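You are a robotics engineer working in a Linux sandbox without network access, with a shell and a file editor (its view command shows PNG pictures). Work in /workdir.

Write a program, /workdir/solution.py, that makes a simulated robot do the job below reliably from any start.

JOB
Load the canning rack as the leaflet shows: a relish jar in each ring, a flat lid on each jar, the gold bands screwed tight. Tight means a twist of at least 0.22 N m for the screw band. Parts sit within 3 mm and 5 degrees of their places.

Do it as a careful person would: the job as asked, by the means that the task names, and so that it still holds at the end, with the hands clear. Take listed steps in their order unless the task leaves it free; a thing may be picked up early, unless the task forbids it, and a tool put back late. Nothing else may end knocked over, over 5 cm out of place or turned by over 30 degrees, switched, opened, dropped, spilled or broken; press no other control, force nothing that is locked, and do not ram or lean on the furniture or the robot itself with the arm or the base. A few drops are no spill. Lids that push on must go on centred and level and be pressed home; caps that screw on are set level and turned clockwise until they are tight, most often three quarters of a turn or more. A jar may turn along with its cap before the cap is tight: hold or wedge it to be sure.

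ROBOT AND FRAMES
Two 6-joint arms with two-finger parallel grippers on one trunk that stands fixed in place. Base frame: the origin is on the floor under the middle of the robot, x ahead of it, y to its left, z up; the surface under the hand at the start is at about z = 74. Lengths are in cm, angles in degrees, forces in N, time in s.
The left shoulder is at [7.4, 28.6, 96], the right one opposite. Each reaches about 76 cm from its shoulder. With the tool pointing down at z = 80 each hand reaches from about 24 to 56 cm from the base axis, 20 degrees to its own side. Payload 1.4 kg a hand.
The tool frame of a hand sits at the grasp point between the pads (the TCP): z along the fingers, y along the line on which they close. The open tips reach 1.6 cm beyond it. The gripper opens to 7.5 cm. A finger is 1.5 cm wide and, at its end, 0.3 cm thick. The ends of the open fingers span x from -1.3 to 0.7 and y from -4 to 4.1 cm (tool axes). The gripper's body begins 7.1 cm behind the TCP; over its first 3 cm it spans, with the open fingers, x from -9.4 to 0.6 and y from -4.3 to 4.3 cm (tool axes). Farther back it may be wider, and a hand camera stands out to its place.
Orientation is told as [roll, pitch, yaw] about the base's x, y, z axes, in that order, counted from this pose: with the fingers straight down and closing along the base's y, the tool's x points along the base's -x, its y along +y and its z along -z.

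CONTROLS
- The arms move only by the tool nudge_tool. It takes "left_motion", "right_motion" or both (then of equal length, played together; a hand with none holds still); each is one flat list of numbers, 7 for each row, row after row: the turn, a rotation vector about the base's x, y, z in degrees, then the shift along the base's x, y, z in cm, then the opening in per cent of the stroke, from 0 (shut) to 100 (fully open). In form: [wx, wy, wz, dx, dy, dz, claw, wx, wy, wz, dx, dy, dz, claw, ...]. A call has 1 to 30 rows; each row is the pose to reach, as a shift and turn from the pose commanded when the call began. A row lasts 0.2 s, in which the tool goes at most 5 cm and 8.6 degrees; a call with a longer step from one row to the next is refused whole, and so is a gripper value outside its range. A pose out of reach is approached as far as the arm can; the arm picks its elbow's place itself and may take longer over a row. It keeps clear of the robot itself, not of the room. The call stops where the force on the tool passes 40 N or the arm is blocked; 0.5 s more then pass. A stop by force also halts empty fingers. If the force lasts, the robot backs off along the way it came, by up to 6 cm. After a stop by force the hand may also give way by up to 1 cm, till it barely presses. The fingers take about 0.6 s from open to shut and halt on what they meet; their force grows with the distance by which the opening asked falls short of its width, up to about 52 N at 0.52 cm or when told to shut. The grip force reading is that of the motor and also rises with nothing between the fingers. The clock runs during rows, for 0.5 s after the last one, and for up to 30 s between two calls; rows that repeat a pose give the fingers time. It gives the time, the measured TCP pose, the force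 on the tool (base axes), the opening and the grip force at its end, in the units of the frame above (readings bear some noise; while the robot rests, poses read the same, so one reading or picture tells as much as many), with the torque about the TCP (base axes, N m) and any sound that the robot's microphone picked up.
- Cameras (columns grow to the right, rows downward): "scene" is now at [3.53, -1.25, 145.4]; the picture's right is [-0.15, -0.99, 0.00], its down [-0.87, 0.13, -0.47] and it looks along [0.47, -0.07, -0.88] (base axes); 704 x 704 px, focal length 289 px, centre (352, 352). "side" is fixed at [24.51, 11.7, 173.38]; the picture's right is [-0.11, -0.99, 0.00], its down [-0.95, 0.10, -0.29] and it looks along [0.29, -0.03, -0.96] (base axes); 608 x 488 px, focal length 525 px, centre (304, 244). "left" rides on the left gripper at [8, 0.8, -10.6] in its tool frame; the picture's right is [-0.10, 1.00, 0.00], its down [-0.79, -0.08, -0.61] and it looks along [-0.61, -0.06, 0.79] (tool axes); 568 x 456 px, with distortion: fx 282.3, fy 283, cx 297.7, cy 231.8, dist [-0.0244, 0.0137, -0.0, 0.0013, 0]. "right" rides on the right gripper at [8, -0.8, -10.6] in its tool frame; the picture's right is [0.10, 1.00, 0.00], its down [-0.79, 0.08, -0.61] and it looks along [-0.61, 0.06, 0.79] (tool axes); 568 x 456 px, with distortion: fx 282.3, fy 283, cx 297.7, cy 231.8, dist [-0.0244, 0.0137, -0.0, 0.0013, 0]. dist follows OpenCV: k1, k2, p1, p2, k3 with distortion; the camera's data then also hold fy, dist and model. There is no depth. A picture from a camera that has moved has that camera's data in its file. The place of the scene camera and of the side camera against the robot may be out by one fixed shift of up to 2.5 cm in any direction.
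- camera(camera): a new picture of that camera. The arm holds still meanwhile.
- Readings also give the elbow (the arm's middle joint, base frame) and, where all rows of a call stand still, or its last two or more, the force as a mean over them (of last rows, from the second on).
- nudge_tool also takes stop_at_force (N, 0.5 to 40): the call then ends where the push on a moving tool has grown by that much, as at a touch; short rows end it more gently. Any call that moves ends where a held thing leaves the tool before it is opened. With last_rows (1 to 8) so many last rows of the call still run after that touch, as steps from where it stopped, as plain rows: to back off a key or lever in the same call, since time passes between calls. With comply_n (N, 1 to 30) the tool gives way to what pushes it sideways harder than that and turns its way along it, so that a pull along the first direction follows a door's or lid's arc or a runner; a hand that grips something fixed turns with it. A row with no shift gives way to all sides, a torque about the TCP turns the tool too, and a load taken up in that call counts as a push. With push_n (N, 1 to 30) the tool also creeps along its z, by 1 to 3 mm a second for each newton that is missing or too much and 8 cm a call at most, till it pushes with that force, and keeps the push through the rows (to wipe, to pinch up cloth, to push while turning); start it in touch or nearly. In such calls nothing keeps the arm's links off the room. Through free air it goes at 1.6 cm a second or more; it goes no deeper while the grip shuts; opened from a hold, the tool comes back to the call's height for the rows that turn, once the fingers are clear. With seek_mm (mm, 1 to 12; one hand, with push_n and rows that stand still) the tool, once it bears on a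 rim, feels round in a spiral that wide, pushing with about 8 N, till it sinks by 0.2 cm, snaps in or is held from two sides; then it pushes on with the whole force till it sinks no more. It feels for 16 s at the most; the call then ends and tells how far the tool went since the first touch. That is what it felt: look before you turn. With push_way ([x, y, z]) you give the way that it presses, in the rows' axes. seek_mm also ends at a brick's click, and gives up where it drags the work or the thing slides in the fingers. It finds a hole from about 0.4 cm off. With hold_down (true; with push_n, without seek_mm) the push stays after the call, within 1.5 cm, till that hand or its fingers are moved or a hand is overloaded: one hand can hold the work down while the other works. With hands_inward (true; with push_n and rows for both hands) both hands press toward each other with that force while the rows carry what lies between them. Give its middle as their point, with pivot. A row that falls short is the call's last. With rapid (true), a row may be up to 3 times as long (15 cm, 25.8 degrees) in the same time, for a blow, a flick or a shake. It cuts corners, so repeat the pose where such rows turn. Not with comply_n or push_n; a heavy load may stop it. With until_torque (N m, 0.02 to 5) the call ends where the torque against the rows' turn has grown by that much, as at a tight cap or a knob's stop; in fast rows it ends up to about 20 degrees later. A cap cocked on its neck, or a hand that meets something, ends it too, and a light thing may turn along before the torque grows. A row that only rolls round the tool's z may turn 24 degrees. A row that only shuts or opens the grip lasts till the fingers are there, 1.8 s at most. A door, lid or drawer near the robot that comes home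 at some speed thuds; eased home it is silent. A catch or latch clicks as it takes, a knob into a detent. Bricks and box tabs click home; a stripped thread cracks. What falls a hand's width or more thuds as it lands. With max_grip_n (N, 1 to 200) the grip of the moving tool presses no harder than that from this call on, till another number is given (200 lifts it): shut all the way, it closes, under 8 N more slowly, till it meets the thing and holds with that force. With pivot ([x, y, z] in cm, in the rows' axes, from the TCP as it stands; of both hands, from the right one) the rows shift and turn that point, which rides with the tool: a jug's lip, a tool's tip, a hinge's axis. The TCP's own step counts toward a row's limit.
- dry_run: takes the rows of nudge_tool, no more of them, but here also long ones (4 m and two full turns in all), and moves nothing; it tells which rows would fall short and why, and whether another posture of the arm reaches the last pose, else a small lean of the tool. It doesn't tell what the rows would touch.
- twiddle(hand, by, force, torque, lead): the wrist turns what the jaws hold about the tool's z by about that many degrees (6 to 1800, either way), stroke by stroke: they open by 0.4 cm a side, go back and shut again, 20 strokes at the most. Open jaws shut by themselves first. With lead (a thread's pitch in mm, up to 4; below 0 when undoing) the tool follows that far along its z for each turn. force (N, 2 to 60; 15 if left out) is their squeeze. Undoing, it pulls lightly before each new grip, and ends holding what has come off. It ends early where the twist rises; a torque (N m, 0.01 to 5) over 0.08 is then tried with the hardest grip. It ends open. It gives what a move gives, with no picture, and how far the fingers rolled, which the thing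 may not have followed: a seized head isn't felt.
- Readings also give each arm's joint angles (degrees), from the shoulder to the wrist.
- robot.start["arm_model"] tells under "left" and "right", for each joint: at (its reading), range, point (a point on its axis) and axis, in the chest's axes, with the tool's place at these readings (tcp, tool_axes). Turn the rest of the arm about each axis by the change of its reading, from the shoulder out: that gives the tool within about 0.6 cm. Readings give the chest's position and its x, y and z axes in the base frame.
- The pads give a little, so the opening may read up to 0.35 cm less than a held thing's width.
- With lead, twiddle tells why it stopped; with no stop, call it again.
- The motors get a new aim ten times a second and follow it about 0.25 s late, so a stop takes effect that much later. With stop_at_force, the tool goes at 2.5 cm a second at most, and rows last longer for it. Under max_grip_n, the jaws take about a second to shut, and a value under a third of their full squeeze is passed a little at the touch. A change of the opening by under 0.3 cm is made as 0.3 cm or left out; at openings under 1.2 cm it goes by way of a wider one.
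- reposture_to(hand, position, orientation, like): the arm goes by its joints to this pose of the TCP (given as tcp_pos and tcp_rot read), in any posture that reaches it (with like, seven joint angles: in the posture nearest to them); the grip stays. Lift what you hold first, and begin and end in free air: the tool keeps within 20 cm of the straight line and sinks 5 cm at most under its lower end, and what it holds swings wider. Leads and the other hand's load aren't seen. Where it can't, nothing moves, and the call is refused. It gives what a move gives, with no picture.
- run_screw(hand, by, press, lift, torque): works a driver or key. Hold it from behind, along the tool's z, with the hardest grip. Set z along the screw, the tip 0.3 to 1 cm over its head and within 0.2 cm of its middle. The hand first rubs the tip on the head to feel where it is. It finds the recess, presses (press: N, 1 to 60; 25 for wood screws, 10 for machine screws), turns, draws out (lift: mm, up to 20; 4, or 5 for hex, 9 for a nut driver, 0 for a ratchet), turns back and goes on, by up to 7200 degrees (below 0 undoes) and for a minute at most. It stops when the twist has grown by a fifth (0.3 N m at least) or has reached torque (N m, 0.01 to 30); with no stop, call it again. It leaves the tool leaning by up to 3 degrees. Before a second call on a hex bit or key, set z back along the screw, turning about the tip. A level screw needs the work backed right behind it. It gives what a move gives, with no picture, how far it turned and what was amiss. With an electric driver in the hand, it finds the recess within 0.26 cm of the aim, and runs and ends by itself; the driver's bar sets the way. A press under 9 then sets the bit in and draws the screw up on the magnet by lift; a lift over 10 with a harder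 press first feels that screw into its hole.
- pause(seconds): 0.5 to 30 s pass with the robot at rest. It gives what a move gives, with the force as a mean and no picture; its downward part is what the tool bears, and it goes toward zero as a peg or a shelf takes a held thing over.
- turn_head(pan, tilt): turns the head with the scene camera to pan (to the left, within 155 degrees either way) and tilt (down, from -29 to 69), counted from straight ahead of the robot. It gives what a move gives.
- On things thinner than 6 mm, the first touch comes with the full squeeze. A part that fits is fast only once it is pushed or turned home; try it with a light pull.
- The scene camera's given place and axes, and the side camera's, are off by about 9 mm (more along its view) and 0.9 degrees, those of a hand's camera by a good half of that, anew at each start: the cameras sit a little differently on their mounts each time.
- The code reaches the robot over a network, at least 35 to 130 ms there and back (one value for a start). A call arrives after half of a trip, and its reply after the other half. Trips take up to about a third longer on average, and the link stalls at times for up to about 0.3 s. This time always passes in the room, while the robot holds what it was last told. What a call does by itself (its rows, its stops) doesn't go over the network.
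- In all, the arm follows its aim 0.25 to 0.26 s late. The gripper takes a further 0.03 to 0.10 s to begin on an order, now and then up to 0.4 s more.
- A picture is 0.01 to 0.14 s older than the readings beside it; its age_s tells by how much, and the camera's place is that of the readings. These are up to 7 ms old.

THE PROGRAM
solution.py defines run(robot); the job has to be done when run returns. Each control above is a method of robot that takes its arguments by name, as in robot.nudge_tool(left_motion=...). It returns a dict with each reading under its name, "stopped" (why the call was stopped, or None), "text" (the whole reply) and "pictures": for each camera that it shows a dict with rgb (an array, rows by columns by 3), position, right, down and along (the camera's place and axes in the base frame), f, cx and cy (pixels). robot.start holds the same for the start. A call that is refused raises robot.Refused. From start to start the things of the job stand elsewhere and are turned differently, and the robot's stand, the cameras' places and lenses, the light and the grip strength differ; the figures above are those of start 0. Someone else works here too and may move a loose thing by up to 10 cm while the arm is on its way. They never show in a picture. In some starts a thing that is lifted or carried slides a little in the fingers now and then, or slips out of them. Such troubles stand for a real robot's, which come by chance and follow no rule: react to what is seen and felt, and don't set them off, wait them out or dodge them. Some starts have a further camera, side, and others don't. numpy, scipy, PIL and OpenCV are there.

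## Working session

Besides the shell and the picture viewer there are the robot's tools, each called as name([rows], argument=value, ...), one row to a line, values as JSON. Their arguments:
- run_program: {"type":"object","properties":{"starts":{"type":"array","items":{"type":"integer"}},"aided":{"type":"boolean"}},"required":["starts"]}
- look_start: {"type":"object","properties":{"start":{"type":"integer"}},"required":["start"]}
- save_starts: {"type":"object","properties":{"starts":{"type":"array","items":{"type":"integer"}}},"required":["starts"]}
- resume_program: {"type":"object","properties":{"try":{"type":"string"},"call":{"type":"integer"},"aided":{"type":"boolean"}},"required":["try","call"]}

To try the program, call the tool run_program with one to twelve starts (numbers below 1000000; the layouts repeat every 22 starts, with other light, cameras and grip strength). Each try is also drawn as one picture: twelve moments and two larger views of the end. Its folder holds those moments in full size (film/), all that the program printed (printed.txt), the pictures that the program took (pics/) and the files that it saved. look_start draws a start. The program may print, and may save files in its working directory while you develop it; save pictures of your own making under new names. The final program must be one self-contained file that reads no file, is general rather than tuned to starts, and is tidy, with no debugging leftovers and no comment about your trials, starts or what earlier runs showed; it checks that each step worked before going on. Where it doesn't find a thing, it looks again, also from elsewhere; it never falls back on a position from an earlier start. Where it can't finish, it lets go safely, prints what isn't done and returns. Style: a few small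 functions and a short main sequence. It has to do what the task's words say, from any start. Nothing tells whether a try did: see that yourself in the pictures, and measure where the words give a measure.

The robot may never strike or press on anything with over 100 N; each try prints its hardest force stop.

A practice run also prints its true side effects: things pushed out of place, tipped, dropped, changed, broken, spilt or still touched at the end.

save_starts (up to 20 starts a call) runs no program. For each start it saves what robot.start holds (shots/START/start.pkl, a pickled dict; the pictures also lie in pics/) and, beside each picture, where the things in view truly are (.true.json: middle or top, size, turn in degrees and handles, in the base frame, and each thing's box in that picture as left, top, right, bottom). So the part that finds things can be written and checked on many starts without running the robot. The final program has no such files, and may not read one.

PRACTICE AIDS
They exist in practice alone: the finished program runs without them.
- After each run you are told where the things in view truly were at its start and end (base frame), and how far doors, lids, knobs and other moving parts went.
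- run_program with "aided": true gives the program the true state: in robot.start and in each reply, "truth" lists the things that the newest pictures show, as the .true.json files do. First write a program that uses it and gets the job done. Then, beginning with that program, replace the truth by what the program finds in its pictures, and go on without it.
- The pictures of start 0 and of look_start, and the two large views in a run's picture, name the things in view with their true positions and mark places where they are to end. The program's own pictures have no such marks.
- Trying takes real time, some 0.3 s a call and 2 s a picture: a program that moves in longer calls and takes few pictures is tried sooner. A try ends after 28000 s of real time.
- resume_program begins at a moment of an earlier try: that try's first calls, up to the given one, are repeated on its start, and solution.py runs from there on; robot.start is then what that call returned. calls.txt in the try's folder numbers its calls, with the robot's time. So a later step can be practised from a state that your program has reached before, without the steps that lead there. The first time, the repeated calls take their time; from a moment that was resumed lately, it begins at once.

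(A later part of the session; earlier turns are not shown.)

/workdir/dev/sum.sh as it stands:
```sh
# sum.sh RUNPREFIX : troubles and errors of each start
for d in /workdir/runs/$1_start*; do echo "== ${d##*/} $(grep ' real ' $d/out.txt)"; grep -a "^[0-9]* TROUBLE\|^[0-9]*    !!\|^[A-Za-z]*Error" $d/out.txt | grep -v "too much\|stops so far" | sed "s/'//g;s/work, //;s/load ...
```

run_program(starts=[201,205,210,216,200,207,212,219], aided=true)

```text
start 201: the program ran to its end; ended at 3237 s after 1372 calls; force stops 0; side effects: none; picture: runs/049_start201/film.png
truly, at the start (base frame, cm): canning rack middle [32.4, 41.0, 76.6], turned -90.0 degrees; relish jar middle [29.4, 59.5, 77.9], turned 49.0 degrees; flat lid middle [19.7, 22.0, 76.4], turned -92.0 degrees; relish jar middle [50.5, 56.9, 77.9], turned 121.0 degrees; flat lid middle [19.4, 13.4, 76.4], turned -92.0 degrees; relish jar middle [21.5, 41.7, 77.8], turned -102.0 degrees; flat lid middle [28.1, 21.7, 76.4], turned -92.0 degrees; relish jar middle [53.1, 70.2, 77.9], turned -21.0 degrees; flat lid middle [27.8, 13.1, 76.4], turned -92.0 degrees; screw band middle [38.6, 21.1, 74.7], turned 173.0 degrees; screw band middle [39.1, 10.4, 74.7], turned 54.0 degrees; screw band middle [49.8, 36.0, 74.7], turned -140.0 degrees; screw band middle [49.5, 8.1, 74.7], turned -143.0 degrees; white pizza box lid flap middle [32.5, -1.9, 74.1], turned to 0.0 degrees (shut 90.0, open 0.0); peg board middle [23.7, 17.5, 75.1], turned -92.0 degrees; white pizza box left lid wing middle [22.4, -12.2, 74.1], turned to 0.0 degrees (shut 90.0, open 0.0)
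truly, at the end (base frame, cm): canning rack middle [31.3, 41.5, 76.6], turned -87.0 degrees; relish jar middle [26.7, 36.4, 78.7], turned 144.0 degrees; flat lid middle [35.8, 46.4, 82.6], turned 138.0 degrees; relish jar middle [35.8, 46.4, 78.7], turned -88.0 degrees; flat lid middle [36.3, 37.0, 82.6], turned -169.0 degrees; relish jar middle [36.2, 37.0, 78.7], turned 109.0 degrees; flat lid middle [26.2, 46.1, 82.6], turned -144.0 degrees; relish jar middle [26.3, 46.0, 78.7], turned 98.0 degrees; flat lid middle [26.6, 36.4, 82.6], turned -168.0 degrees; screw band middle [26.7, 36.4, 82.2], turned -33.0 degrees; screw band middle [26.3, 46.0, 82.2], turned -115.0 degrees; screw band middle [35.8, 46.4, 82.2], turned -83.0 degrees; screw band middle [36.2, 37.0, 82.2], turned 30.0 degrees; white pizza box left side middle [21.4, -35.2, 74.1], turned to 0.0 degrees (shut 90.0, open 0.0); white pizza box middle [32.5, -35.2, 74.1], turned 0.0 degrees; white pizza box left back ear middle [21.5, -23.6, 74.1], turned to 0.0 degrees (shut 90.0, open 0.0)
truly, parts that move: white pizza box lid flap turns from 90 (shut) to 0 (open) degrees: 0 at the start, 0 to 0 on the way, 0 at the end; white pizza box left lid wing turns from 90 (shut) to 0 (open) degrees: 0 at the start, 0 to 0 on the way, 0 at the end; white pizza box left side turns from 90 (shut) to 0 (open) degrees: 0 at the start, 0 to 0 on the way, 0 at the end; white pizza box left back ear turns from 90 (shut) to 0 (open) degrees: 0 at the start, 0 to 0 on the way, 0 at the end; white pizza box lid turns from 90 (shut) to 0 (open) degrees: 0 at the start, 0 to 0 on the way, 0 at the end; white pizza box right lid wing turns from 90 (shut) to 0 (open) degrees: 0 at the start, 0 to 0 on the way, 0 at the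 end

start 205: the program ran to its end; ended at 1509 s after 705 calls; force stops 0; side effects: none; picture: runs/049_start205/film.png
truly, at the start (base frame, cm): canning rack middle [38.5, 35.0, 76.6], turned -90.0 degrees; relish jar middle [29.0, 68.9, 77.9], turned 149.0 degrees; flat lid middle [25.0, 16.4, 76.4], turned -98.0 degrees; relish jar middle [50.0, 54.5, 77.9], turned 26.0 degrees; flat lid middle [23.9, 7.9, 76.4], turned -98.0 degrees; relish jar middle [47.7, 66.3, 77.9], turned -29.0 degrees; flat lid middle [33.4, 15.3, 76.4], turned -98.0 degrees; relish jar middle [22.0, 44.0, 77.9], turned 96.0 degrees; flat lid middle [32.2, 6.7, 76.4], turned -98.0 degrees; screw band middle [54.7, 32.9, 74.7], turned 20.0 degrees; screw band middle [45.1, 2.1, 74.7], turned -110.0 degrees; screw band middle [58.9, 1.8, 74.7], turned -75.0 degrees; screw band middle [43.2, 12.9, 74.7], turned 70.0 degrees; peg board middle [28.6, 11.6, 75.1], turned -98.0 degrees; white pizza box lid flap middle [37.5, -6.9, 74.1], turned to 0.0 degrees (shut 90.0, open 0.0); white pizza box left lid wing middle [27.4, -17.2, 74.1], turned to 0.0 degrees (shut 90.0, open 0.0)
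truly, at the end (base frame, cm): canning rack middle [39.1, 35.2, 76.6], turned -90.0 degrees; relish jar middle [34.4, 30.4, 78.7], turned -172.0 degrees; flat lid middle [34.4, 30.3, 82.6], turned 161.0 degrees; relish jar middle [44.0, 30.4, 78.7], turned 161.0 degrees; flat lid middle [34.4, 40.1, 82.6], turned -117.0 degrees; relish jar middle [43.9, 40.1, 78.7], turned 52.0 degrees; flat lid middle [44.0, 30.4, 82.6], turned 167.0 degrees; relish jar middle [34.3, 40.1, 78.7], turned -116.0 degrees; flat lid middle [43.9, 40.0, 82.6], turned -177.0 degrees; screw band middle [34.4, 30.4, 82.2], turned 15.0 degrees; screw band middle [43.9, 40.1, 82.2], turned 71.0 degrees; screw band middle [34.3, 40.1, 82.2], turned 104.0 degrees; screw band middle [44.0, 30.4, 82.2], turned -127.0 degrees; white pizza box left back ear middle [26.5, -28.6, 74.1], turned to 0.0 degrees (shut 90.0, open 0.0); white pizza box left side middle [26.4, -40.2, 74.1], turned to 0.0 degrees (shut 90.0, open 0.0); white pizza box back wall middle [37.5, -28.6, 74.1], turned to -0.0 degrees (shut 90.0, open 0.0)
truly, parts that move: white pizza box lid flap turns from 90 (shut) to 0 (open) degrees: 0 at the start, 0 to 0 on the way, 0 at the end; white pizza box left lid wing turns from 90 (shut) to 0 (open) degrees: 0 at the start, 0 to 0 on the way, 0 at the end; white pizza box left back ear turns from 90 (shut) to 0 (open) degrees: 0 at the start, 0 to 0 on the way, 0 at the end; white pizza box left side turns from 90 (shut) to 0 (open) degrees: 0 at the start, 0 to 0 on the way, 0 at the end; white pizza box back wall turns from 90 (shut) to 0 (open) degrees: -0 at the start, -0 to -0 on the way, -0 at the end; white pizza box lid turns from 90 (shut) to 0 (open) degrees: 0 at the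 start, 0 to 0 on the way, 0 at the end; white pizza box right lid wing turns from 90 (shut) to 0 (open) degrees: 0 at the start, 0 to 0 on the way, 0 at the end

start 210: the program ran to its end; ended at 1204 s after 585 calls; force stops 0; side effects: none; picture: runs/049_start210/film.png
truly, at the start (base frame, cm): canning rack middle [44.3, 4.9, 76.6], turned 58.0 degrees; relish jar middle [61.5, 34.8, 77.9], turned 116.0 degrees; flat lid middle [25.9, -3.5, 76.4], turned -135.0 degrees; relish jar middle [53.8, 30.8, 77.9], turned -46.0 degrees; flat lid middle [19.8, -9.6, 76.4], turned -135.0 degrees; relish jar middle [58.9, 21.1, 77.9], turned -83.0 degrees; flat lid middle [31.8, -9.5, 76.4], turned -135.0 degrees; relish jar middle [80.3, 13.3, 77.9], turned -71.0 degrees; flat lid middle [25.7, -15.6, 76.4], turned -135.0 degrees; screw band middle [39.4, -16.6, 74.7], turned -137.0 degrees; screw band middle [30.6, -27.5, 74.7], turned -80.0 degrees; screw band middle [52.2, -21.6, 74.7], turned -44.0 degrees; screw band middle [56.3, -32.7, 74.7], turned -115.0 degrees; peg board middle [25.8, -9.6, 75.1], turned -135.0 degrees; white pizza box lid flap middle [18.1, -27.9, 74.1], turned to 0.0 degrees (shut 90.0, open 0.0); white pizza box lid middle [10.6, -35.4, 74.1], turned to 0.0 degrees (shut 90.0, open 0.0)
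truly, at the end (base frame, cm): canning rack middle [43.7, 4.5, 76.6], turned 68.0 degrees; relish jar middle [41.0, 10.9, 78.7], turned -176.0 degrees; flat lid middle [46.4, -1.7, 82.6], turned 58.0 degrees; relish jar middle [49.9, 7.1, 78.7], turned 44.0 degrees; flat lid middle [37.3, 1.8, 82.6], turned 96.0 degrees; relish jar middle [46.4, -1.7, 78.7], turned 60.0 degrees; flat lid middle [49.9, 7.1, 82.6], turned 53.0 degrees; relish jar middle [37.3, 1.9, 78.7], turned 60.0 degrees; flat lid middle [41.0, 10.8, 82.6], turned 149.0 degrees; screw band middle [49.9, 7.1, 82.2], turned -29.0 degrees; screw band middle [46.4, -1.7, 82.2], turned 23.0 degrees; screw band middle [41.0, 10.9, 82.2], turned 103.0 degrees; screw band middle [37.3, 1.9, 82.2], turned 40.0 degrees; white pizza box lid flap middle [18.1, -27.9, 74.1], turned to 0.0 degrees (shut 90.0, open 0.0); white pizza box right lid wing middle [17.9, -42.3, 74.1], turned to 0.0 degrees (shut 90.0, open 0.0); white pizza box lid middle [10.6, -35.4, 74.1], turned to 0.0 degrees (shut 90.0, open 0.0)
truly, parts that move: white pizza box lid flap turns from 90 (shut) to 0 (open) degrees: 0 at the start, 0 to 0 on the way, 0 at the end; white pizza box lid turns from 90 (shut) to 0 (open) degrees: 0 at the start, 0 to 0 on the way, 0 at the end; white pizza box right lid wing turns from 90 (shut) to 0 (open) degrees: 0 at the start, 0 to 0 on the way, 0 at the end

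start 216: the program ran to its end; ended at 2623 s after 1475 calls; force stops 0; side effects: none; picture: runs/049_start216/film.png
truly, at the start (base frame, cm): canning rack middle [49.6, 16.7, 76.6], turned -87.0 degrees; relish jar middle [31.0, 26.5, 77.9], turned -123.0 degrees; flat lid middle [32.7, -19.9, 76.4], turned -79.0 degrees; relish jar middle [39.4, 36.8, 77.9], turned -6.0 degrees; flat lid middle [34.3, -28.3, 76.4], turned -79.0 degrees; relish jar middle [28.2, 13.7, 77.9], turned 64.0 degrees; flat lid middle [41.0, -18.3, 76.4], turned -79.0 degrees; relish jar middle [62.2, 36.1, 77.9], turned -139.0 degrees; flat lid middle [42.6, -26.7, 76.4], turned -79.0 degrees; screw band middle [59.1, -3.7, 74.7], turned -56.0 degrees; screw band middle [29.5, 1.9, 74.7], turned 51.0 degrees; screw band middle [63.2, -22.0, 74.7], turned -151.0 degrees; screw band middle [54.5, -23.9, 74.7], turned -3.0 degrees; white pizza box left lid wing middle [32.4, -47.2, 74.1], turned to 0.0 degrees (shut 90.0, open 0.0); white pizza box left back ear middle [31.5, -58.6, 74.1], turned to 0.0 degrees (shut 90.0, open 0.0); white pizza box lid middle [42.5, -47.5, 74.1], turned to 0.0 degrees (shut 90.0, open 0.0)
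truly, at the end (base frame, cm): canning rack middle [49.6, 16.7, 76.6], turned -87.0 degrees; relish jar middle [45.1, 11.7, 78.7], turned 36.0 degrees; flat lid middle [54.1, 21.9, 82.6], turned -121.0 degrees; relish jar middle [54.7, 12.3, 78.7], turned 145.0 degrees; flat lid middle [44.8, 21.1, 82.6], turned 40.0 degrees; relish jar middle [54.1, 21.9, 78.7], turned -60.0 degrees; flat lid middle [54.7, 12.3, 82.6], turned -158.0 degrees; relish jar middle [44.8, 21.2, 78.7], turned -158.0 degrees; flat lid middle [45.1, 11.7, 82.6], turned -176.0 degrees; screw band middle [54.1, 21.9, 82.2], turned 127.0 degrees; screw band middle [54.7, 12.3, 82.2], turned -128.0 degrees; screw band middle [45.1, 11.7, 82.2], turned 17.0 degrees; screw band middle [56.7, -22.7, 74.7], turned -51.0 degrees; peg board middle [37.7, -23.3, 75.1], turned -79.0 degrees; white pizza box lid flap middle [42.5, -36.9, 74.1], turned to 0.0 degrees (shut 90.0, open 0.0); white pizza box right lid wing middle [52.6, -47.2, 74.1], turned to 0.0 degrees (shut 90.0, open 0.0)
truly, parts that move: white pizza box left lid wing turns from 90 (shut) to 0 (open) degrees: 0 at the start, 0 to 0 on the way, 0 at the end; white pizza box left back ear turns from 90 (shut) to 0 (open) degrees: 0 at the start, 0 to 0 on the way, 0 at the end; white pizza box lid turns from 90 (shut) to 0 (open) degrees: 0 at the start, 0 to 0 on the way, 0 at the end; white pizza box lid flap turns from 90 (shut) to 0 (open) degrees: 0 at the start, 0 to 0 on the way, 0 at the end; white pizza box right lid wing turns from 90 (shut) to 0 (open) degrees: 0 at the start, 0 to 0 on the way, 0 at the end

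start 200: the program ran to its end; ended at 1486 s after 744 calls; force stops 0; side effects: none; picture: runs/049_start200/film.png
truly, at the start (base frame, cm): canning rack middle [48.6, 2.9, 76.6], turned -89.0 degrees; relish jar middle [29.3, 2.9, 77.9], turned -147.0 degrees; flat lid middle [29.7, -14.9, 76.4], turned -93.0 degrees; relish jar middle [43.6, 22.4, 77.9], turned -66.0 degrees; flat lid middle [29.3, -23.5, 76.4], turned -93.0 degrees; relish jar middle [45.0, 36.5, 77.9], turned -60.0 degrees; flat lid middle [38.1, -15.4, 76.4], turned -93.0 degrees; relish jar middle [55.1, 20.5, 77.9], turned -117.0 degrees; flat lid middle [37.7, -23.9, 76.4], turned -93.0 degrees; screw band middle [48.0, -14.0, 74.7], turned -90.0 degrees; screw band middle [63.1, -30.2, 74.7], turned 47.0 degrees; screw band middle [59.0, -17.6, 74.7], turned 108.0 degrees; screw band middle [48.1, -23.6, 74.7], turned -50.0 degrees; peg board middle [33.7, -19.4, 75.1], turned -93.0 degrees; white pizza box lid flap middle [42.5, -36.9, 74.1], turned to 0.0 degrees (shut 90.0, open 0.0); white pizza box left lid wing middle [32.4, -47.2, 74.1], turned to 0.0 degrees (shut 90.0, open 0.0)
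truly, at the end (base frame, cm): canning rack middle [48.6, 2.9, 76.6], turned -89.0 degrees; relish jar middle [53.3, -1.7, 78.7], turned -22.0 degrees; flat lid middle [53.3, 7.6, 82.6], turned -179.0 degrees; relish jar middle [44.0, -2.0, 78.7], turned 74.0 degrees; flat lid middle [43.7, 7.3, 82.6], turned -133.0 degrees; relish jar middle [43.7, 7.3, 78.7], turned 72.0 degrees; flat lid middle [53.3, -1.7, 82.6], turned 108.0 degrees; relish jar middle [53.3, 7.6, 78.7], turned 53.0 degrees; flat lid middle [44.0, -2.1, 82.6], turned 168.0 degrees; screw band middle [43.7, 7.3, 82.2], turned 22.0 degrees; screw band middle [53.3, 7.6, 82.2], turned -123.0 degrees; screw band middle [53.3, -1.7, 82.2], turned -133.0 degrees; screw band middle [44.0, -2.0, 82.2], turned 119.0 degrees; white pizza box left lid wing middle [32.4, -47.2, 74.1], turned to 0.0 degrees (shut 90.0, open 0.0); peg board middle [33.7, -19.4, 75.1], turned -93.0 degrees; white pizza box lid flap middle [42.5, -36.9, 74.1], turned to 0.0 degrees (shut 90.0, open 0.0)
truly, parts that move: white pizza box lid flap turns from 90 (shut) to 0 (open) degrees: 0 at the start, 0 to 0 on the way, 0 at the end; white pizza box left lid wing turns from 90 (shut) to 0 (open) degrees: 0 at the start, 0 to 0 on the way, 0 at the end; white pizza box right lid wing turns from 90 (shut) to 0 (open) degrees: 0 at the start, 0 to 0 on the way, 0 at the end; white pizza box lid turns from 90 (shut) to 0 (open) degrees: 0 at the start, 0 to 0 on the way, 0 at the end

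start 207: the program ran to its end; ended at 1359 s after 697 calls; force stops 0; side effects: none; picture: runs/049_start207/film.png
truly, at the start (base frame, cm): canning rack middle [43.0, 3.7, 76.6], turned -87.0 degrees; relish jar middle [31.5, 33.2, 77.9], turned -153.0 degrees; flat lid middle [31.1, -15.6, 76.4], turned -98.0 degrees; relish jar middle [42.3, 37.7, 77.9], turned 1.0 degrees; flat lid middle [29.9, -24.1, 76.4], turned -98.0 degrees; relish jar middle [57.2, 25.8, 77.9], turned 135.0 degrees; flat lid middle [39.4, -16.8, 76.4], turned -98.0 degrees; relish jar middle [53.1, 36.1, 77.9], turned 77.0 degrees; flat lid middle [38.2, -25.3, 76.4], turned -98.0 degrees; screw band middle [59.7, 8.7, 74.7], turned 84.0 degrees; screw band middle [54.9, -18.5, 74.7], turned -97.0 degrees; screw band middle [63.7, -19.4, 74.7], turned 65.0 degrees; screw band middle [66.6, -30.7, 74.7], turned -153.0 degrees; peg board middle [34.6, -20.5, 75.1], turned -98.0 degrees; white pizza box lid flap middle [42.5, -36.9, 74.1], turned to 0.0 degrees (shut 90.0, open 0.0); white pizza box left lid wing middle [32.4, -47.2, 74.1], turned to 0.0 degrees (shut 90.0, open 0.0)
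truly, at the end (base frame, cm): canning rack middle [43.0, 3.7, 76.6], turned -87.0 degrees; relish jar middle [38.0, 8.0, 78.7], turned -24.0 degrees; flat lid middle [47.5, 8.8, 82.6], turned -140.0 degrees; relish jar middle [38.6, -1.2, 78.7], turned 20.0 degrees; flat lid middle [38.0, 8.1, 82.6], turned -110.0 degrees; relish jar middle [48.2, -0.9, 78.7], turned -117.0 degrees; flat lid middle [48.2, -0.9, 82.6], turned 100.0 degrees; relish jar middle [47.5, 8.8, 78.7], turned -97.0 degrees; flat lid middle [34.6, 3.2, 75.0], turned -5.0 degrees; screw band middle [38.6, -1.2, 82.2], turned -143.0 degrees; screw band middle [48.2, -0.9, 82.2], turned 11.0 degrees; screw band middle [47.5, 8.8, 82.2], turned -105.0 degrees; screw band middle [38.0, 8.0, 82.2], turned 45.0 degrees; white pizza box left lid wing middle [32.4, -47.2, 74.1], turned to 0.0 degrees (shut 90.0, open 0.0); peg board middle [34.6, -20.5, 75.1], turned -98.0 degrees; white pizza box lid flap middle [42.5, -36.9, 74.1], turned to 0.0 degrees (shut 90.0, open 0.0)
truly, parts that move: white pizza box lid flap turns from 90 (shut) to 0 (open) degrees: 0 at the start, 0 to 0 on the way, 0 at the end; white pizza box left lid wing turns from 90 (shut) to 0 (open) degrees: 0 at the start, 0 to 0 on the way, 0 at the end; white pizza box lid turns from 90 (shut) to 0 (open) degrees: 0 at the start, 0 to 0 on the way, 0 at the end; white pizza box right lid wing turns from 90 (shut) to 0 (open) degrees: 0 at the start, 0 to 0 on the way, 0 at the end

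start 212: the program ran to its end; ended at 1562 s after 808 calls; force stops 0; side effects: none; picture: runs/049_start212/film.png
truly, at the start (base frame, cm): canning rack middle [53.3, 5.5, 76.6], turned -90.0 degrees; relish jar middle [32.0, 10.2, 77.9], turned 21.0 degrees; flat lid middle [28.7, -17.4, 76.4], turned -80.0 degrees; relish jar middle [36.6, 34.3, 77.9], turned 100.0 degrees; flat lid middle [30.2, -25.8, 76.4], turned -80.0 degrees; relish jar middle [50.9, 35.7, 77.9], turned -11.0 degrees; flat lid middle [37.0, -15.9, 76.4], turned -80.0 degrees; relish jar middle [54.3, 23.6, 77.9], turned 87.0 degrees; flat lid middle [38.5, -24.4, 76.4], turned -80.0 degrees; screw band middle [47.8, -11.3, 74.7], turned -97.0 degrees; screw band middle [34.9, -4.5, 74.7], turned 26.0 degrees; screw band middle [59.4, -30.3, 74.7], turned -46.0 degrees; screw band middle [49.3, -23.3, 74.7], turned -12.0 degrees; peg board middle [33.6, -20.9, 75.1], turned -80.0 degrees; white pizza box lid flap middle [42.5, -36.9, 74.1], turned to 0.0 degrees (shut 90.0, open 0.0); white pizza box left lid wing middle [32.4, -47.2, 74.1], turned to 0.0 degrees (shut 90.0, open 0.0)
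truly, at the end (base frame, cm): canning rack middle [53.3, 5.4, 76.6], turned -93.0 degrees; relish jar middle [48.4, 0.9, 78.7], turned -129.0 degrees; flat lid middle [58.3, 10.0, 82.6], turned 114.0 degrees; relish jar middle [58.3, 10.0, 78.7], turned -178.0 degrees; flat lid middle [48.8, 10.6, 82.6], turned -91.0 degrees; relish jar middle [48.8, 10.6, 78.7], turned 177.0 degrees; flat lid middle [48.4, 0.9, 82.6], turned -161.0 degrees; relish jar middle [58.0, 0.5, 78.7], turned -146.0 degrees; flat lid middle [58.0, 0.5, 82.6], turned 153.0 degrees; screw band middle [58.3, 10.0, 82.2], turned -31.0 degrees; screw band middle [58.0, 0.5, 82.2], turned 142.0 degrees; screw band middle [48.8, 10.6, 82.2], turned 155.0 degrees; screw band middle [48.4, 0.9, 82.2], turned 176.0 degrees; peg board middle [33.6, -20.9, 75.1], turned -80.0 degrees; white pizza box left lid wing middle [32.4, -47.2, 74.1], turned to 0.0 degrees (shut 90.0, open 0.0); white pizza box lid flap middle [42.5, -36.9, 74.1], turned to 0.0 degrees (shut 90.0, open 0.0)
truly, parts that move: white pizza box lid flap turns from 90 (shut) to 0 (open) degrees: 0 at the start, 0 to 0 on the way, 0 at the end; white pizza box left lid wing turns from 90 (shut) to 0 (open) degrees: 0 at the start, 0 to 0 on the way, 0 at the end; white pizza box lid turns from 90 (shut) to 0 (open) degrees: 0 at the start, 0 to 0 on the way, 0 at the end; white pizza box right lid wing turns from 90 (shut) to 0 (open) degrees: 0 at the start, 0 to 0 on the way, 0 at the end

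start 219: the program ran to its end; ended at 1321 s after 618 calls; force stops 0; side effects: none; picture: runs/049_start219/film.png
truly, at the start (base frame, cm): canning rack middle [30.9, 18.3, 76.6], turned -9.0 degrees; relish jar middle [26.6, 48.9, 77.9], turned 133.0 degrees; flat lid middle [23.8, -1.2, 76.4], turned -87.0 degrees; relish jar middle [49.3, 52.7, 77.9], turned 11.0 degrees; flat lid middle [24.3, -9.7, 76.4], turned -87.0 degrees; relish jar middle [50.0, 41.9, 77.9], turned -26.0 degrees; flat lid middle [32.2, -0.7, 76.4], turned -87.0 degrees; relish jar middle [38.2, 53.8, 77.9], turned 62.0 degrees; flat lid middle [32.7, -9.2, 76.4], turned -87.0 degrees; screw band middle [50.4, 9.6, 74.7], turned -179.0 degrees; screw band middle [46.8, -2.1, 74.7], turned -65.0 degrees; screw band middle [46.0, -11.0, 74.7], turned 88.0 degrees; screw band middle [66.0, -2.7, 74.7], turned 15.0 degrees; peg board middle [28.3, -5.2, 75.1], turned -87.0 degrees; white pizza box lid flap middle [37.5, -21.9, 74.1], turned to 0.0 degrees (shut 90.0, open 0.0); white pizza box left lid wing middle [27.4, -32.2, 74.1], turned to 0.0 degrees (shut 90.0, open 0.0)
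truly, at the end (base frame, cm): canning rack middle [30.3, 18.5, 76.6], turned -8.0 degrees; relish jar middle [34.3, 13.1, 78.7], turned 147.0 degrees; flat lid middle [34.3, 13.1, 82.6], turned -167.0 degrees; relish jar middle [26.2, 24.0, 78.7], turned -66.0 degrees; flat lid middle [35.7, 22.5, 82.6], turned -161.0 degrees; relish jar middle [35.7, 22.5, 78.7], turned 58.0 degrees; flat lid middle [26.2, 24.0, 82.6], turned 126.0 degrees; relish jar middle [24.7, 14.5, 78.7], turned -34.0 degrees; flat lid middle [24.7, 14.5, 82.6], turned 120.0 degrees; screw band middle [26.2, 24.0, 82.2], turned -39.0 degrees; screw band middle [24.7, 14.5, 82.2], turned 30.0 degrees; screw band middle [35.7, 22.5, 82.2], turned -141.0 degrees; screw band middle [34.3, 13.1, 82.2], turned 144.0 degrees; white pizza box left lid wing middle [27.4, -32.2, 74.1], turned to 0.0 degrees (shut 90.0, open 0.0); white pizza box left back ear middle [26.5, -43.6, 74.1], turned to 0.0 degrees (shut 90.0, open 0.0); white pizza box lid middle [37.5, -32.5, 74.1], turned to 0.0 degrees (shut 90.0, open 0.0)
truly, parts that move: white pizza box lid flap turns from 90 (shut) to 0 (open) degrees: 0 at the start, 0 to 0 on the way, 0 at the end; white pizza box left lid wing turns from 90 (shut) to 0 (open) degrees: 0 at the start, 0 to 0 on the way, 0 at the end; white pizza box left back ear turns from 90 (shut) to 0 (open) degrees: 0 at the start, 0 to 0 on the way, 0 at the end; white pizza box lid turns from 90 (shut) to 0 (open) degrees: 0 at the start, 0 to 0 on the way, 0 at the end; white pizza box right lid wing turns from 90 (shut) to 0 (open) degrees: 0 at the start, 0 to 0 on the way, 0 at the end
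```

```bash
cd /workdir; sh dev/sum.sh 049 170 | head -150
```

```text
== 049_start200 744 real 2212
353 TROUBLE the band does not go over the neck of its jar @ [seat_band, start_band]
378 TROUBLE the band is not where it should be @ [pick_up, refit]
== 049_start201 1372 real 4277
26 TROUBLE the rack has moved @ [prepare, learn_arms]
965 TROUBLE the work makes no headway @ [work]
== 049_start205 705 real 2099
== 049_start207 697 real 2030
== 049_start210 585 real 1753
== 049_start212 808 real 2340
634 TROUBLE the band is not where it should be @ [tighten_next, tighten, face_band, refit]
== 049_start216 1475 real 2924
49 TROUBLE the jar is not where it should be @ [pick_up, refit]
63 TROUBLE the jar is not where it was @ [find_again]
894 TROUBLE the work makes no headway @ [work]
== 049_start219 618 real 1928
```

```bash
cd /workdir; grep -a " END" runs/049*/out.txt | cut -c1-400; cat dev/sum.sh; cat dev/ctx.sh
```

```text
runs/049_start200/out.txt:744 END 0 4  jar [-0.04 -0.3   0.  ] y72 t0 lid [ 0.  0. -0.] y-133 t0 band [0. 0. 0.] y22 t0 rack [48.6  2.9] -89
runs/049_start200/out.txt:744 END 1 4  jar [ 0.1  -0.04  0.  ] y74 t0 lid [ 0.  -0.1 -0. ] y168 t0 band [0. 0. 0.] y119 t0 rack [48.6  2.9] -89
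runs/049_start200/out.txt:744 END 2 4  jar [-0.16  0.1   0.  ] y-22 t0 lid [ 0.  0. -0.] y108 t0 band [0. 0. 0.] y-133 t0 rack [48.6  2.9] -89
runs/049_start200/out.txt:744 END 3 4  jar [ 0.   -0.16  0.  ] y53 t0 lid [ 0.  0. -0.] y-179 t0 band [0. 0. 0.] y-123 t0 rack [48.6  2.9] -89
runs/049_start201/out.txt:1372 END 0 4  jar [ 0.02 -0.02  0.  ] y98 t0 lid [-0.1  0.1 -0. ] y-144 t0 band [0. 0. 0.] y-115 t0 rack [31.3 41.5] -87
runs/049_start201/out.txt:1372 END 1 4  jar [-0.08 -0.08  0.  ] y144 t0 lid [-0.1  0.  -0. ] y-168 t0 band [0. 0. 0.] y-33 t0 rack [31.3 41.5] -87
runs/049_start201/out.txt:1372 END 2 4  jar [-0.12  0.02  0.  ] y109 t0 lid [ 0.1  0.  -0. ] y-169 t0 band [0. 0. 0.] y30 t0 rack [31.3 41.5] -87
runs/049_start201/out.txt:1372 END 3 4  jar [-0.02 -0.12  0.  ] y-88 t0 lid [ 0.  0. -0.] y138 t0 band [0. 0. 0.] y-83 t0 rack [31.3 41.5] -87
runs/049_start205/out.txt:705 END 0 4  jar [-0.02  0.12  0.  ] y-116 t0 lid [ 0.1  0.  -0. ] y-117 t0 band [0. 0. 0.] y104 t0 rack [39.1 35.2] -90
runs/049_start205/out.txt:705 END 1 4  jar [ 0.08 -0.02  0.  ] y-172 t0 lid [ 0.  -0.1 -0. ] y161 t0 band [0. 0. 0.] y15 t0 rack [39.1 35.2] -90
runs/049_start205/out.txt:705 END 2 4  jar [ 0.12 -0.02  0.  ] y161 t0 lid [ 0.  0. -0.] y167 t0 band [0. 0. 0.] y-127 t0 rack [39.1 35.2] -90
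runs/049_start205/out.txt:705 END 3 4  jar [0.02 0.12 0.  ] y52 t0 lid [ 0.  -0.1 -0. ] y-177 t0 band [0. 0. 0.] y71 t0 rack [39.1 35.2] -90
runs/049_start207/out.txt:697 END 0 4  jar [ 0.02 -0.22  0.  ] y-24 t0 lid [ 0.   0.1 -0. ] y-110 t0 band [0. 0. 0.] y45 t0 rack [43.   3.7] -87
runs/049_start207/out.txt:697 END 1 4  jar [0.12 0.12 0.  ] y20 t0 band [0. 0. 0.] y-143 t0 rack [43.   3.7] -87
runs/049_start207/out.txt:697 END 2 4  jar [ 0.18 -0.08  0.  ] y-117 t0 lid [ 0.  0. -0.] y100 t0 band [0. 0. 0.] y11 t0 rack [43.   3.7] -87
runs/049_start207/out.txt:697 END 3 4  jar [-0.02  0.08  0.  ] y-97 t0 lid [ 0.  0. -0.] y-140 t0 band [0. 0. 0.] y-105 t0 rack [43.   3.7] -87
runs/049_start210/out.txt:585 END 0 4  jar [-0.06  0.18  0.  ] y-176 t0 lid [ 0.  -0.1 -0. ] y149 t0 band [0. 0. 0.] y103 t0 rack [43.7  4.5] 68
runs/049_start210/out.txt:585 END 1 4  jar [-0.18  0.04  0.  ] y60 t0 lid [ 0.  -0.1 -0. ] y96 t0 band [0. 0. 0.] y40 t0 rack [43.7  4.5] 68
runs/049_start210/out.txt:585 END 2 4  jar [0.06 0.02 0.  ] y60 t0 lid [ 0.  0. -0.] y58 t0 band [0. 0. 0.] y23 t0 rack [43.7  4.5] 68
runs/049_start210/out.txt:585 END 3 4  jar [-0.02 -0.04  0.  ] y44 t0 lid [ 0.  0. -0.] y53 t0 band [0. 0. 0.] y-29 t0 rack [43.7  4.5] 68
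runs/049_start212/out.txt:808 END 0 4  jar [0.02 0.18 0.  ] y177 t0 lid [ 0.  0. -0.] y-91 t0 band [0. 0. 0.] y155 t0 rack [53.3  5.4] -93
runs/049_start212/out.txt:808 END 1 4  jar [0.12 0.02 0.  ] y-129 t0 lid [ 0.  0. -0.] y-161 t0 band [0. 0. 0.] y176 t0 rack [53.3  5.4] -93
runs/049_start212/out.txt:808 END 2 4  jar [0.18 0.12 0.  ] y-146 t0 lid [ 0.  0. -0.] y153 t0 band [0. 0. 0.] y142 t0 rack [53.3  5.4] -93
runs/049_start212/out.txt:808 END 3 4  jar [-0.02  0.08  0.  ] y-178 t0 lid [ 0.  0. -0.] y114 t0 band [0. 0. 0.] y-31 t0 rack [53.3  5.4] -93
runs/049_start216/out.txt:1475 END 0 2  jar [ 0.22 -0.02  0.  ] y-158 t0 lid [ 0.  -0.1 -0. ] y40 t0 rack [49.6 16.7] -87
runs/049_start216/out.txt:1475 END 1 3  jar [0.02 0.02 0.  ] y36 t0 lid [ 0.  0. -0.] y-176 t0 band [0. 0. 0.] y17 t0 rack [49.6 16.7] -87
runs/049_start216/out.txt:1475 END 2 3  jar [0.08 0.12 0.  ] y145 t0 lid [ 0.  0. -0.] y-158 t0 band [0. 0. 0.] y-128 t0 rack [49.6 16.7] -87
runs/049_start216/out.txt:1475 END 3 3  jar [-0.02  0.18  0.  ] y-60 t0 lid [ 0.  0. -0.] y-121 t0 band [0. 0. 0.] y127 t0 rack [49.6 16.7] -87
runs/049_start219/out.txt:618 END 0 4  jar [ 0.   -0.07  0.  ] y58 t0 lid [ 0.  0. -0.] y-161 t0 band [0. 0. 0.] y-141 t0 rack [30.3 18.5] -8
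runs/049_start219/out.txt:618 END 1 4  jar [-0.03  0.1   0.  ] y-66 t0 lid [ 0.  0. -0.] y126 t0 band [0. 0. 0.] y-39 t0 rack [30.3 18.5] -8
runs/049_start219/out.txt:618 END 2 4  jar [-0.2   0.07  0.  ] y-34 t0 lid [ 0.  0. -0.] y120 t0 band [0. 0. 0.] y30 t0 rack [30.3 18.5] -8
runs/049_start219/out.txt:618 END 3 4  jar [-0.07 -0.    0.  ] y147 t0 lid [ 0.  0. -0.] y-167 t0 band [0. 0. 0.] y144 t0 rack [30.3 18.5] -8
# sum.sh RUNPREFIX : troubles and errors of each start
for d in /workdir/runs/$1_start*; do echo "== ${d##*/} $(grep ' real ' $d/out.txt)"; grep -a "^[0-9]* TROUBLE\|^[0-9]*    !!\|^[A-Za-z]*Error" $d/out.txt | grep -v "too much\|stops so far" | sed "s/'//g;s/work, //;s/load_next, //" | cut -c1-${2:-170}; done
# ctx.sh RUN_START PATTERN BEFORE AFTER [nth]
f=$(ls -d /workdir/runs/$1*)/out.txt; n=$(grep -an "$2" $f | sed -n "${5:-1}p" | cut -d: -f1); sed -n "$((n-$3>0?n-$3:1)),$((n+$4))p" $f | grep -av "STEP\|rings" | sed 's/ rack \[.*//; s/  */ /g; s/\[ /[/g; s/ \]/]/g' | cut -c1-${W:-150}
```

```bash
cd /workdir; grep -an "STEP\|TROUBLE" runs/049_start207/out.txt | cut -c1-150 | head -70
```

```text
3:28 STEP [0, 0, 0, 0]
14:46 STEP [0, 0, 1, 0]
24:62 STEP [0, 0, 1, 1]
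34:77 STEP [1, 0, 1, 1]
44:96 STEP [1, 1, 1, 1]
68:127 STEP [1, 1, 2, 1]
85:146 STEP [1, 1, 2, 2]
110:170 STEP [1, 2, 2, 2]
131:194 STEP [2, 2, 2, 2]
163:245 STEP [2, 2, 3, 2]
193:296 STEP [2, 2, 3, 3]
221:342 STEP [3, 2, 3, 3]
300:466 STEP [3, 3, 3, 3]
322:505 STEP [4, 3, 3, 3]
343:543 STEP [4, 3, 4, 3]
366:587 STEP [4, 3, 4, 4]
397:643 STEP [4, 4, 4, 4]
```

```bash
cd /workdir; cat src/g_skills.py | sed -n 1,340p
```

```text
# ---------------------------------------------------------------- looking about

FIELD = grid(np.array([45.0, 10, 0]), 70, 0.45)


class Head:
    """The scene camera; its place is put right once the rack's is known."""

    def __init__(self, robot):
        self.robot, self.error = robot, np.zeros(3)

    def look(self):
        view = View(self.robot.camera(camera="scene")["pictures"]["scene"])
        view.point = view.point + self.error
        return view

    def find_rack(self):
        for pan, tilt in ((0, 60), (25, 55), (-25, 55), (0, 45)):
            self.robot.turn_head(pan=pan, tilt=tilt)
            view = self.look()
            for centre in spot(view, "rack", FIELD[::3] + UP * PLATE, 1):
                return view, centre
        raise Trouble("the rack is not to be seen")


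def park(arm, bench, aside=False):
    point, axes = (PARK - [0, 19, 0], aim(-90 * arm.side, 10)) if aside else (PARK, aim(0, 10))
    if span(arm.goal[0], point * [1, arm.side, 1]) > 3:
        travel(arm, bench, point * [1, arm.side, 1], axes, rest=2)
        if np.linalg.norm(arm.pose[0] - arm.goal[0]) > 0.9:
            arm.begin()


def nearest_arm(arms, bench, point=None):
    """The arm that is nearer to a point, or to the rack, with the other one parked."""
    arm, other = sorted(arms, key=lambda arm: span(bench.centre if point is None else point, arm.shoulder))
    park(other, bench)
    return arm


def look_down(arm, bench, point, heading, pitch=20, height=19):
    """A picture of a point from a hand above it; from the side, if the point lies close to the robot's ledge."""
    heading = np.copysign(85, arm.bearing(point)) if point[0] < 29 and abs(heading) < 70 else heading
    axes = aim(heading, pitch)
    camera = point + spin(heading) @ [-height * np.tan(np.radians(pitch + 14)), 0, height]
    travel(arm, bench, bench.nearest_free(arm, camera - axes @ arm.mount, axes), axes, rest=3)
    return arm.look()


def learn_arms(arms, bench):
    """Lets each hand view the rack from several sides and fits the arms to that; returns the rack's pose."""
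    views = []
    for arm in arms:
        own, arm.sightings = [], []
        for swing, pitch, height in ((55, 15, 21), (0, 5, 25), (0, 35, 17), (-55, 15, 21), (-65, 45, 15)):
            own.append(look_down(arm, bench, bench.centre, arm.bearing(bench.centre) + swing * arm.side, pitch, height))
            seen = bench.sight(own[-1])
            if seen:
                arm.sightings.append((*own[-1].read, *seen))
                views.append((own[-1], seen))
        park(arm, bench)
        arm.find_mount(own)
    if min(len(arm.sightings) for arm in arms) < 3:
        raise Trouble("the hands do not see the rack")
    centre, yaw, misfits = calibrate(arms, bench.centre)
    if misfits.max() > 8:
        raise Trouble("the rack has moved")
    for view, seen in views:
        view.point, view.axes = centre + spin(yaw) @ seen[0], spin(yaw) @ seen[1]
    return centre, max((yaw, yaw + 90), key=lambda turn: sum(handle_marks(view, centre, turn) for view, _ in views))


def note_parts(view, bench, cells):
    """Brings the list of loose parts up to date from a picture; returns those that it shows."""
    cells = cells[(span(cells, bench.centre) > 11) & (span(cells, bench.home[0]) < 65)] * [1, 1, 0]
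    inside = map_coordinates(bench.table, (cells - CELLS[0, 0]).T[:2], order=0, cval=-20)
    for peg in bench.pegs:
        inside[span(cells, peg) < 13.5] = 0
    for ring in np.flatnonzero(bench.held):
        blank(view, bench.ring(ring), 3.5, 8.5)
    found = {}
    for kind, beyond, level in (("band", 8, TABLE), ("jar", 16, TABLE), ("lid", 8, PEG)):
        if kind == "lid":
            blank(view, bench.centre, 11, 0)
            for foot in bench.loose["band"]:
                blank(view, foot, *SIZE["band"])
        found[kind] = spot(view, kind, cells[inside > -beyond] + UP * level, bench.wanted(kind))
        unseen = [foot for foot in bench.loose[kind] if all(span(foot, other) > 4.5 for other in found[kind])]
        bench.loose[kind] = (found[kind] + sorted(unseen, key=view.shows))[:bench.wanted(kind)]
    bench.map_room()
    return found


def find_stray_jar(head, arms, bench):
    """Looks from close by at relish that belongs to no known jar; if that is a fallen jar, stands it up."""
    for arm in arms:
        park(arm, bench)
    view, cells = head.look(), CELLS[(bench.table > -5) & (span(CELLS, bench.centre) > 9)]
    for foot in bench.loose["jar"] + bench.loose["band"] + [bench.ring(ring) for ring in np.flatnonzero(bench.held)]:
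        blank(view, foot, 3.5, 8.5)
    scores = presence(view, "jar", cells)
    near = cells[np.argmax(scores)]
    if scores.max() > 0.2:
        arm = nearest_arm(arms, bench, near)
        view = look_down(arm, bench, near, arm.bearing(near), 10, 20)
        score, *fallen = fit_fallen(view, near)
        if all(span(foot, near) > 4.5 for foot in note_parts(view, bench, grid(near, 16, 0.3))["jar"]) and score > 0.5:
            stand_up(arms, bench, *fallen)


def survey(head, arms, bench, kind):
    """Looks for the loose parts from the head, then with a hand out of its view, then from the hands."""
    for aside in (None, *arms):
        for arm in arms:
            park(arm, bench, arm is aside)
        note_parts(head.look(), bench, FIELD[np.all([span(FIELD, ghost) > 3 for ghost in bench.ghosts + [FIELD[0]]], axis=0)])
        if len(bench.loose[kind]) == bench.wanted(kind):
            return
    points = sorted(CELLS[::15, ::15][bench.table[::15, ::15] > -3], key=lambda point: span(point, bench.centre))
    needed = bench.wanted(kind) if kind == "jar" else 1
    for point in bench.pegs[:kind == "lid"] + points[:14]:
        if len(bench.loose[kind]) < needed:
            arm = nearest_arm(arms, bench, point)
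            try:
                note_parts(look_down(arm, bench, point, arm.bearing(point), 15, 24), bench, grid(point, 26, 0.3))
            except Trouble:
                arm.hop()
    if kind == "jar" and len(bench.loose[kind]) < needed:
        find_stray_jar(head, arms, bench)
    if not bench.loose[kind]:
        bench.ghosts = []
        raise Trouble(f"no loose {kind} is to be seen")


def refit(view, kind, guess, radius, doubt=0.25):
    foot, score = fit(view, kind, guess, radius, doubt)
    if score < SHARP[kind]:
        raise Trouble(f"the {kind} is not where it should be")
    return foot


def refit_level(view, kind, guess, radius):
    """The same for a part whose height is known."""
    return np.r_[refit(view, kind, guess, radius, 0.04)[:2], guess[2]]


def seat_on_jar(view, kind, guess):
    """Where a lid or band belongs, judged by the body of its jar if that shows well enough."""
    foot, score = fit(view, "body", guess - UP * SEAT[kind], 0.8, 0.2)
    return foot + UP * SEAT[kind] if score > 0.33 else guess


# ---------------------------------------------------------------- picking up and putting down

def stand_off(plan, foot):
    axes = aim(plan.heading, plan.pitch)
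    return hand_at(foot, plan.grip, axes) - axes[:, 2] * STAND_OFF, axes


def approach(plan, foot):
    """From standing off, moves the open jaws round a part."""
    axes = aim(plan.heading, plan.pitch)
    plan.arm.follow([stand_off(plan, foot), (hand_at(foot, plan.grip, axes), axes)], speed=4, rest=2)
    plan.arm.settle()


def grasp(plan, foot):
    approach(plan, foot)
    shut(plan.arm, plan.grip)


def shut(arm, grip):
    arm.jaws(0, grip.force)
    if abs(arm.width - grip.width) > 0.4:
        raise Trouble(f"the {arm.name} hand has no proper hold (width {arm.width} cm)")


def let_go(arm, claw):
    arm.jaws(claw)
    arm.load = None
    arm.move(arm.goal[0] - arm.goal[1][:, 2] * STAND_OFF, speed=6, rest=3)


def find_again(bench, kind, foot, plan):
    """Looks at a loose part from close by, if need be from two sides; returns where it stands now."""
    arm = plan.arm
    arm.jaws(plan.grip.claw)
    for heading in (plan.heading, arm.bearing(foot) - np.copysign(50, plan.heading - arm.bearing(foot))):
        found = note_parts(look_down(arm, bench, foot, heading), bench, grid(foot, 16, 0.3))[kind]
        for other in found:
            if span(other, foot) < 4.5:
                return other
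    bench.loose[kind] = [other for other in bench.loose[kind] if other is not foot]
    bench.ghosts.append(foot)
    raise Trouble(f"the {kind} is not where it was")


def pick_up(bench, kind, foot, plan):
    arm = plan.arm
    bench.failures.append((foot, plan))
    travel(arm, bench, *stand_off(plan, foot), rest=2)
    arm.settle(0.25)
    view = arm.look()
    foot = foot if hidden(view.point, foot) else refit(view, kind, foot, 1.5)
    grasp(plan, foot)
    bench.failures.pop()
    bench.seen.append(foot)
    bench.loose[kind] = [other for other in bench.loose[kind] if span(other, foot) > 2.5]
    arm.load = kind, (foot - arm.pose[0]) @ arm.pose[1] * [1, 0, 1], plan
    point, axes = arm.goal
    if kind == "lid" and foot[2] > PEG - 0.6:
        bench.pegs.append(foot)
    point = point + UP * 1.5 - axes[:, 2] * [1, 1, 0] * (kind == "jar")
    arm.follow([(point, axes), (np.maximum(point, [LEDGE[0] + 6, -np.inf, 0]), axes)], speed=5)


def lag(arm):
    return arm.pose[0][2] - arm.goal[0][2]


def set_down(arm, bench):
    """Stands what the hand holds on a free part of the table, feeling for it, since the load may have slid."""
    kind, held, plan = arm.load
    foot, heading = free_spot(bench, kind, plan)
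    axes, gap = aim(heading, plan.pitch), 1.4 + SIZE[kind][1] / 3
    travel(arm, bench, foot + UP * gap - axes @ held, axes, rest=2)
    free = lag(arm)
    while free < 2.5 and (arm.goal[0] + axes @ held)[2] > TABLE - 2.5:
        arm.rise(-0.6, speed=3, rest=2)
        if lag(arm) > free + 0.5:
            bench.loose[kind].append(foot)
            return let_go(arm, plan.grip.claw)
    bench.paper |= span(CELLS, foot) < 2
    bench.map_room()
    raise Trouble(f"the {kind} does not come to stand on the table")


def stand_up(arms, bench, foot, heading, tilt):
    """Picks up a fallen jar and sets it down upright."""
    plan = take_up(arms, bench, ways_to_stand_up(arms, bench, foot, heading, tilt))
    arm = plan.arm
    travel(arm, bench, *stand_off(plan, foot), rest=2)
    grasp(plan, foot)
    arm.load = "jar", plan.grip.pad, plan._replace(pitch=plan.pitch + tilt)
    point, axes = arm.goal
    arm.follow([(point + UP * 2, axes), (point + spin(heading) @ [4, 0, 8], axes)], speed=5)
    set_down(arm, bench)


def find_load(arm, view):
    """Notes where the load sits in the hand, for it may have slid down between the fingers."""
    kind, held, plan = arm.load
    point, axes = view.tool
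    guesses = point + axes @ held - np.outer(np.arange(0, SIZE[kind][1] / 3, 0.4), UP)
    guess, _ = max((fit(view, kind, guess, 0.6, 0.2) for guess in guesses), key=lambda found: found[1])
    arm.load = kind, (refit(view, kind, guess, 0.4) - point) @ axes, plan


def bring_over(arm, bench, ring, plan):
    """Holds the load over its ring and looks at both; returns where the load's foot is to go."""
    (kind, held, _), axes = arm.load, aim(plan.heading, plan.pitch)
    travel(arm, bench, bench.ring(ring) + UP * (SEAT[kind] + hover(kind, plan.pitch)) - axes @ held, axes, rest=2)
    arm.settle(0.25)
    view, before = arm.look(), bench.ring(ring)
    find_load(arm, view)
    if not bench.sight(view) and kind == "jar" or span(bench.ring(ring), before) > 2.5:
        raise Trouble("the rack is not where it should be")
    foot = bench.ring(ring)
    if kind != "jar":
        under = KINDS[KINDS.index(kind) - 1]
        foot[:2] = refit_level(view, under, foot + UP * SEAT[under], 1.5)[:2]
    if kind == "band" and uncovered(view, foot + UP * SEAT["lid"]):
        raise Trouble("the jar has no lid")
    return foot + UP * SEAT[kind]


def lower(arm, foot, gap):
    """Lowers the load till it is exactly over foot, with a gap left."""
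    point, axes = foot - arm.goal[1] @ arm.load[1], arm.goal[1]
    corner = max(gap, min(arm.goal[0][2] - point[2], 4))
    arm.follow([(point + UP * corner, axes), (point + UP * gap, axes)], speed=5, rest=2)
    arm.settle()


def line_up(arm, guess, gap):
    """Brings a lid or band close over its jar and lines the two up by sight; returns where its foot is to go."""
    (kind, held, plan), foot = arm.load, guess
    for within in (0.12, 0.15, 0.18, 0.2, 0.2):
        lower(arm, foot, gap)
        view = arm.look()
        point, axes = view.tool
        load, foot = refit(view, kind, point + axes @ held, 0.6), seat_on_jar(view, kind, np.r_[foot[:2], guess[2]])
        arm.load = kind, (load - point) @ axes, plan
        if span(foot, load) < within and load[2] - foot[2] < gap + 0.2:
            break
    return foot


def seat_jar(arm, bench, ring, plan):
    for _ in range(3):
        lower(arm, bring_over(arm, bench, ring, plan), 3.7)
        arm.rise(-3.8, speed=3, rest=2)
        if lag(arm) < 0.8:
            return let_go(arm, BODY.claw)
    raise Trouble("the jar does not go into its ring")


def swing(arm, foot, grip, pitch, start, end, **options):
    """Turns the hand about the upright axis through foot."""
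    headings = np.linspace(start, end, int(abs(end - start) / 6) + 2)
    arm.follow([(hand_at(foot, grip, axes), axes) for axes in aim(headings, pitch)], **options)


def seat_lid(arm, bench, ring, plan):
    """Lets the lid go just above its jar, where the fingertips stay clear of the rim."""
    foot = bring_over(arm, bench, ring, plan)
    foot = line_up(arm, foot, max(0.65, 0.33 + arm.goal[1][2] @ (arm.load[1] - FINGERTIP)))
    let_go(arm, BAND.claw)
    centre_lid(bench, foot, plan)


def centre_lid(bench, foot, plan):
    """While the lid lies off centre, nudges it home by shutting the jaws lightly on the neck of its jar."""
    arm = plan.arm
    headings = np.array(stroke(arm, bench, foot, plan.pitch) or [plan.heading])
    for within in (0.2, 0.2, 0.22, 0.25, 0.3, 0.35):
        view = arm.look()
        foot = seat_on_jar(view, "lid", foot)
        offset = refit_level(view, "lid", foot, 2) - foot
        if np.linalg.norm(offset) < within and not uncovered(view, foot):
            return
        plan = plan._replace(grip=RIM, heading=headings[np.argmax(abs(aim(headings, 0)[..., 1] @ offset))])
        arm.jaws(RIM.claw)
        travel(arm, bench, *stand_off(plan, foot + offset / 2))
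        approach(plan, foot + offset / 2)
        arm.move(arm.goal[0] - offset / 2, speed=1)
        shut(arm, RIM)
        let_go(arm, BAND.claw)
```

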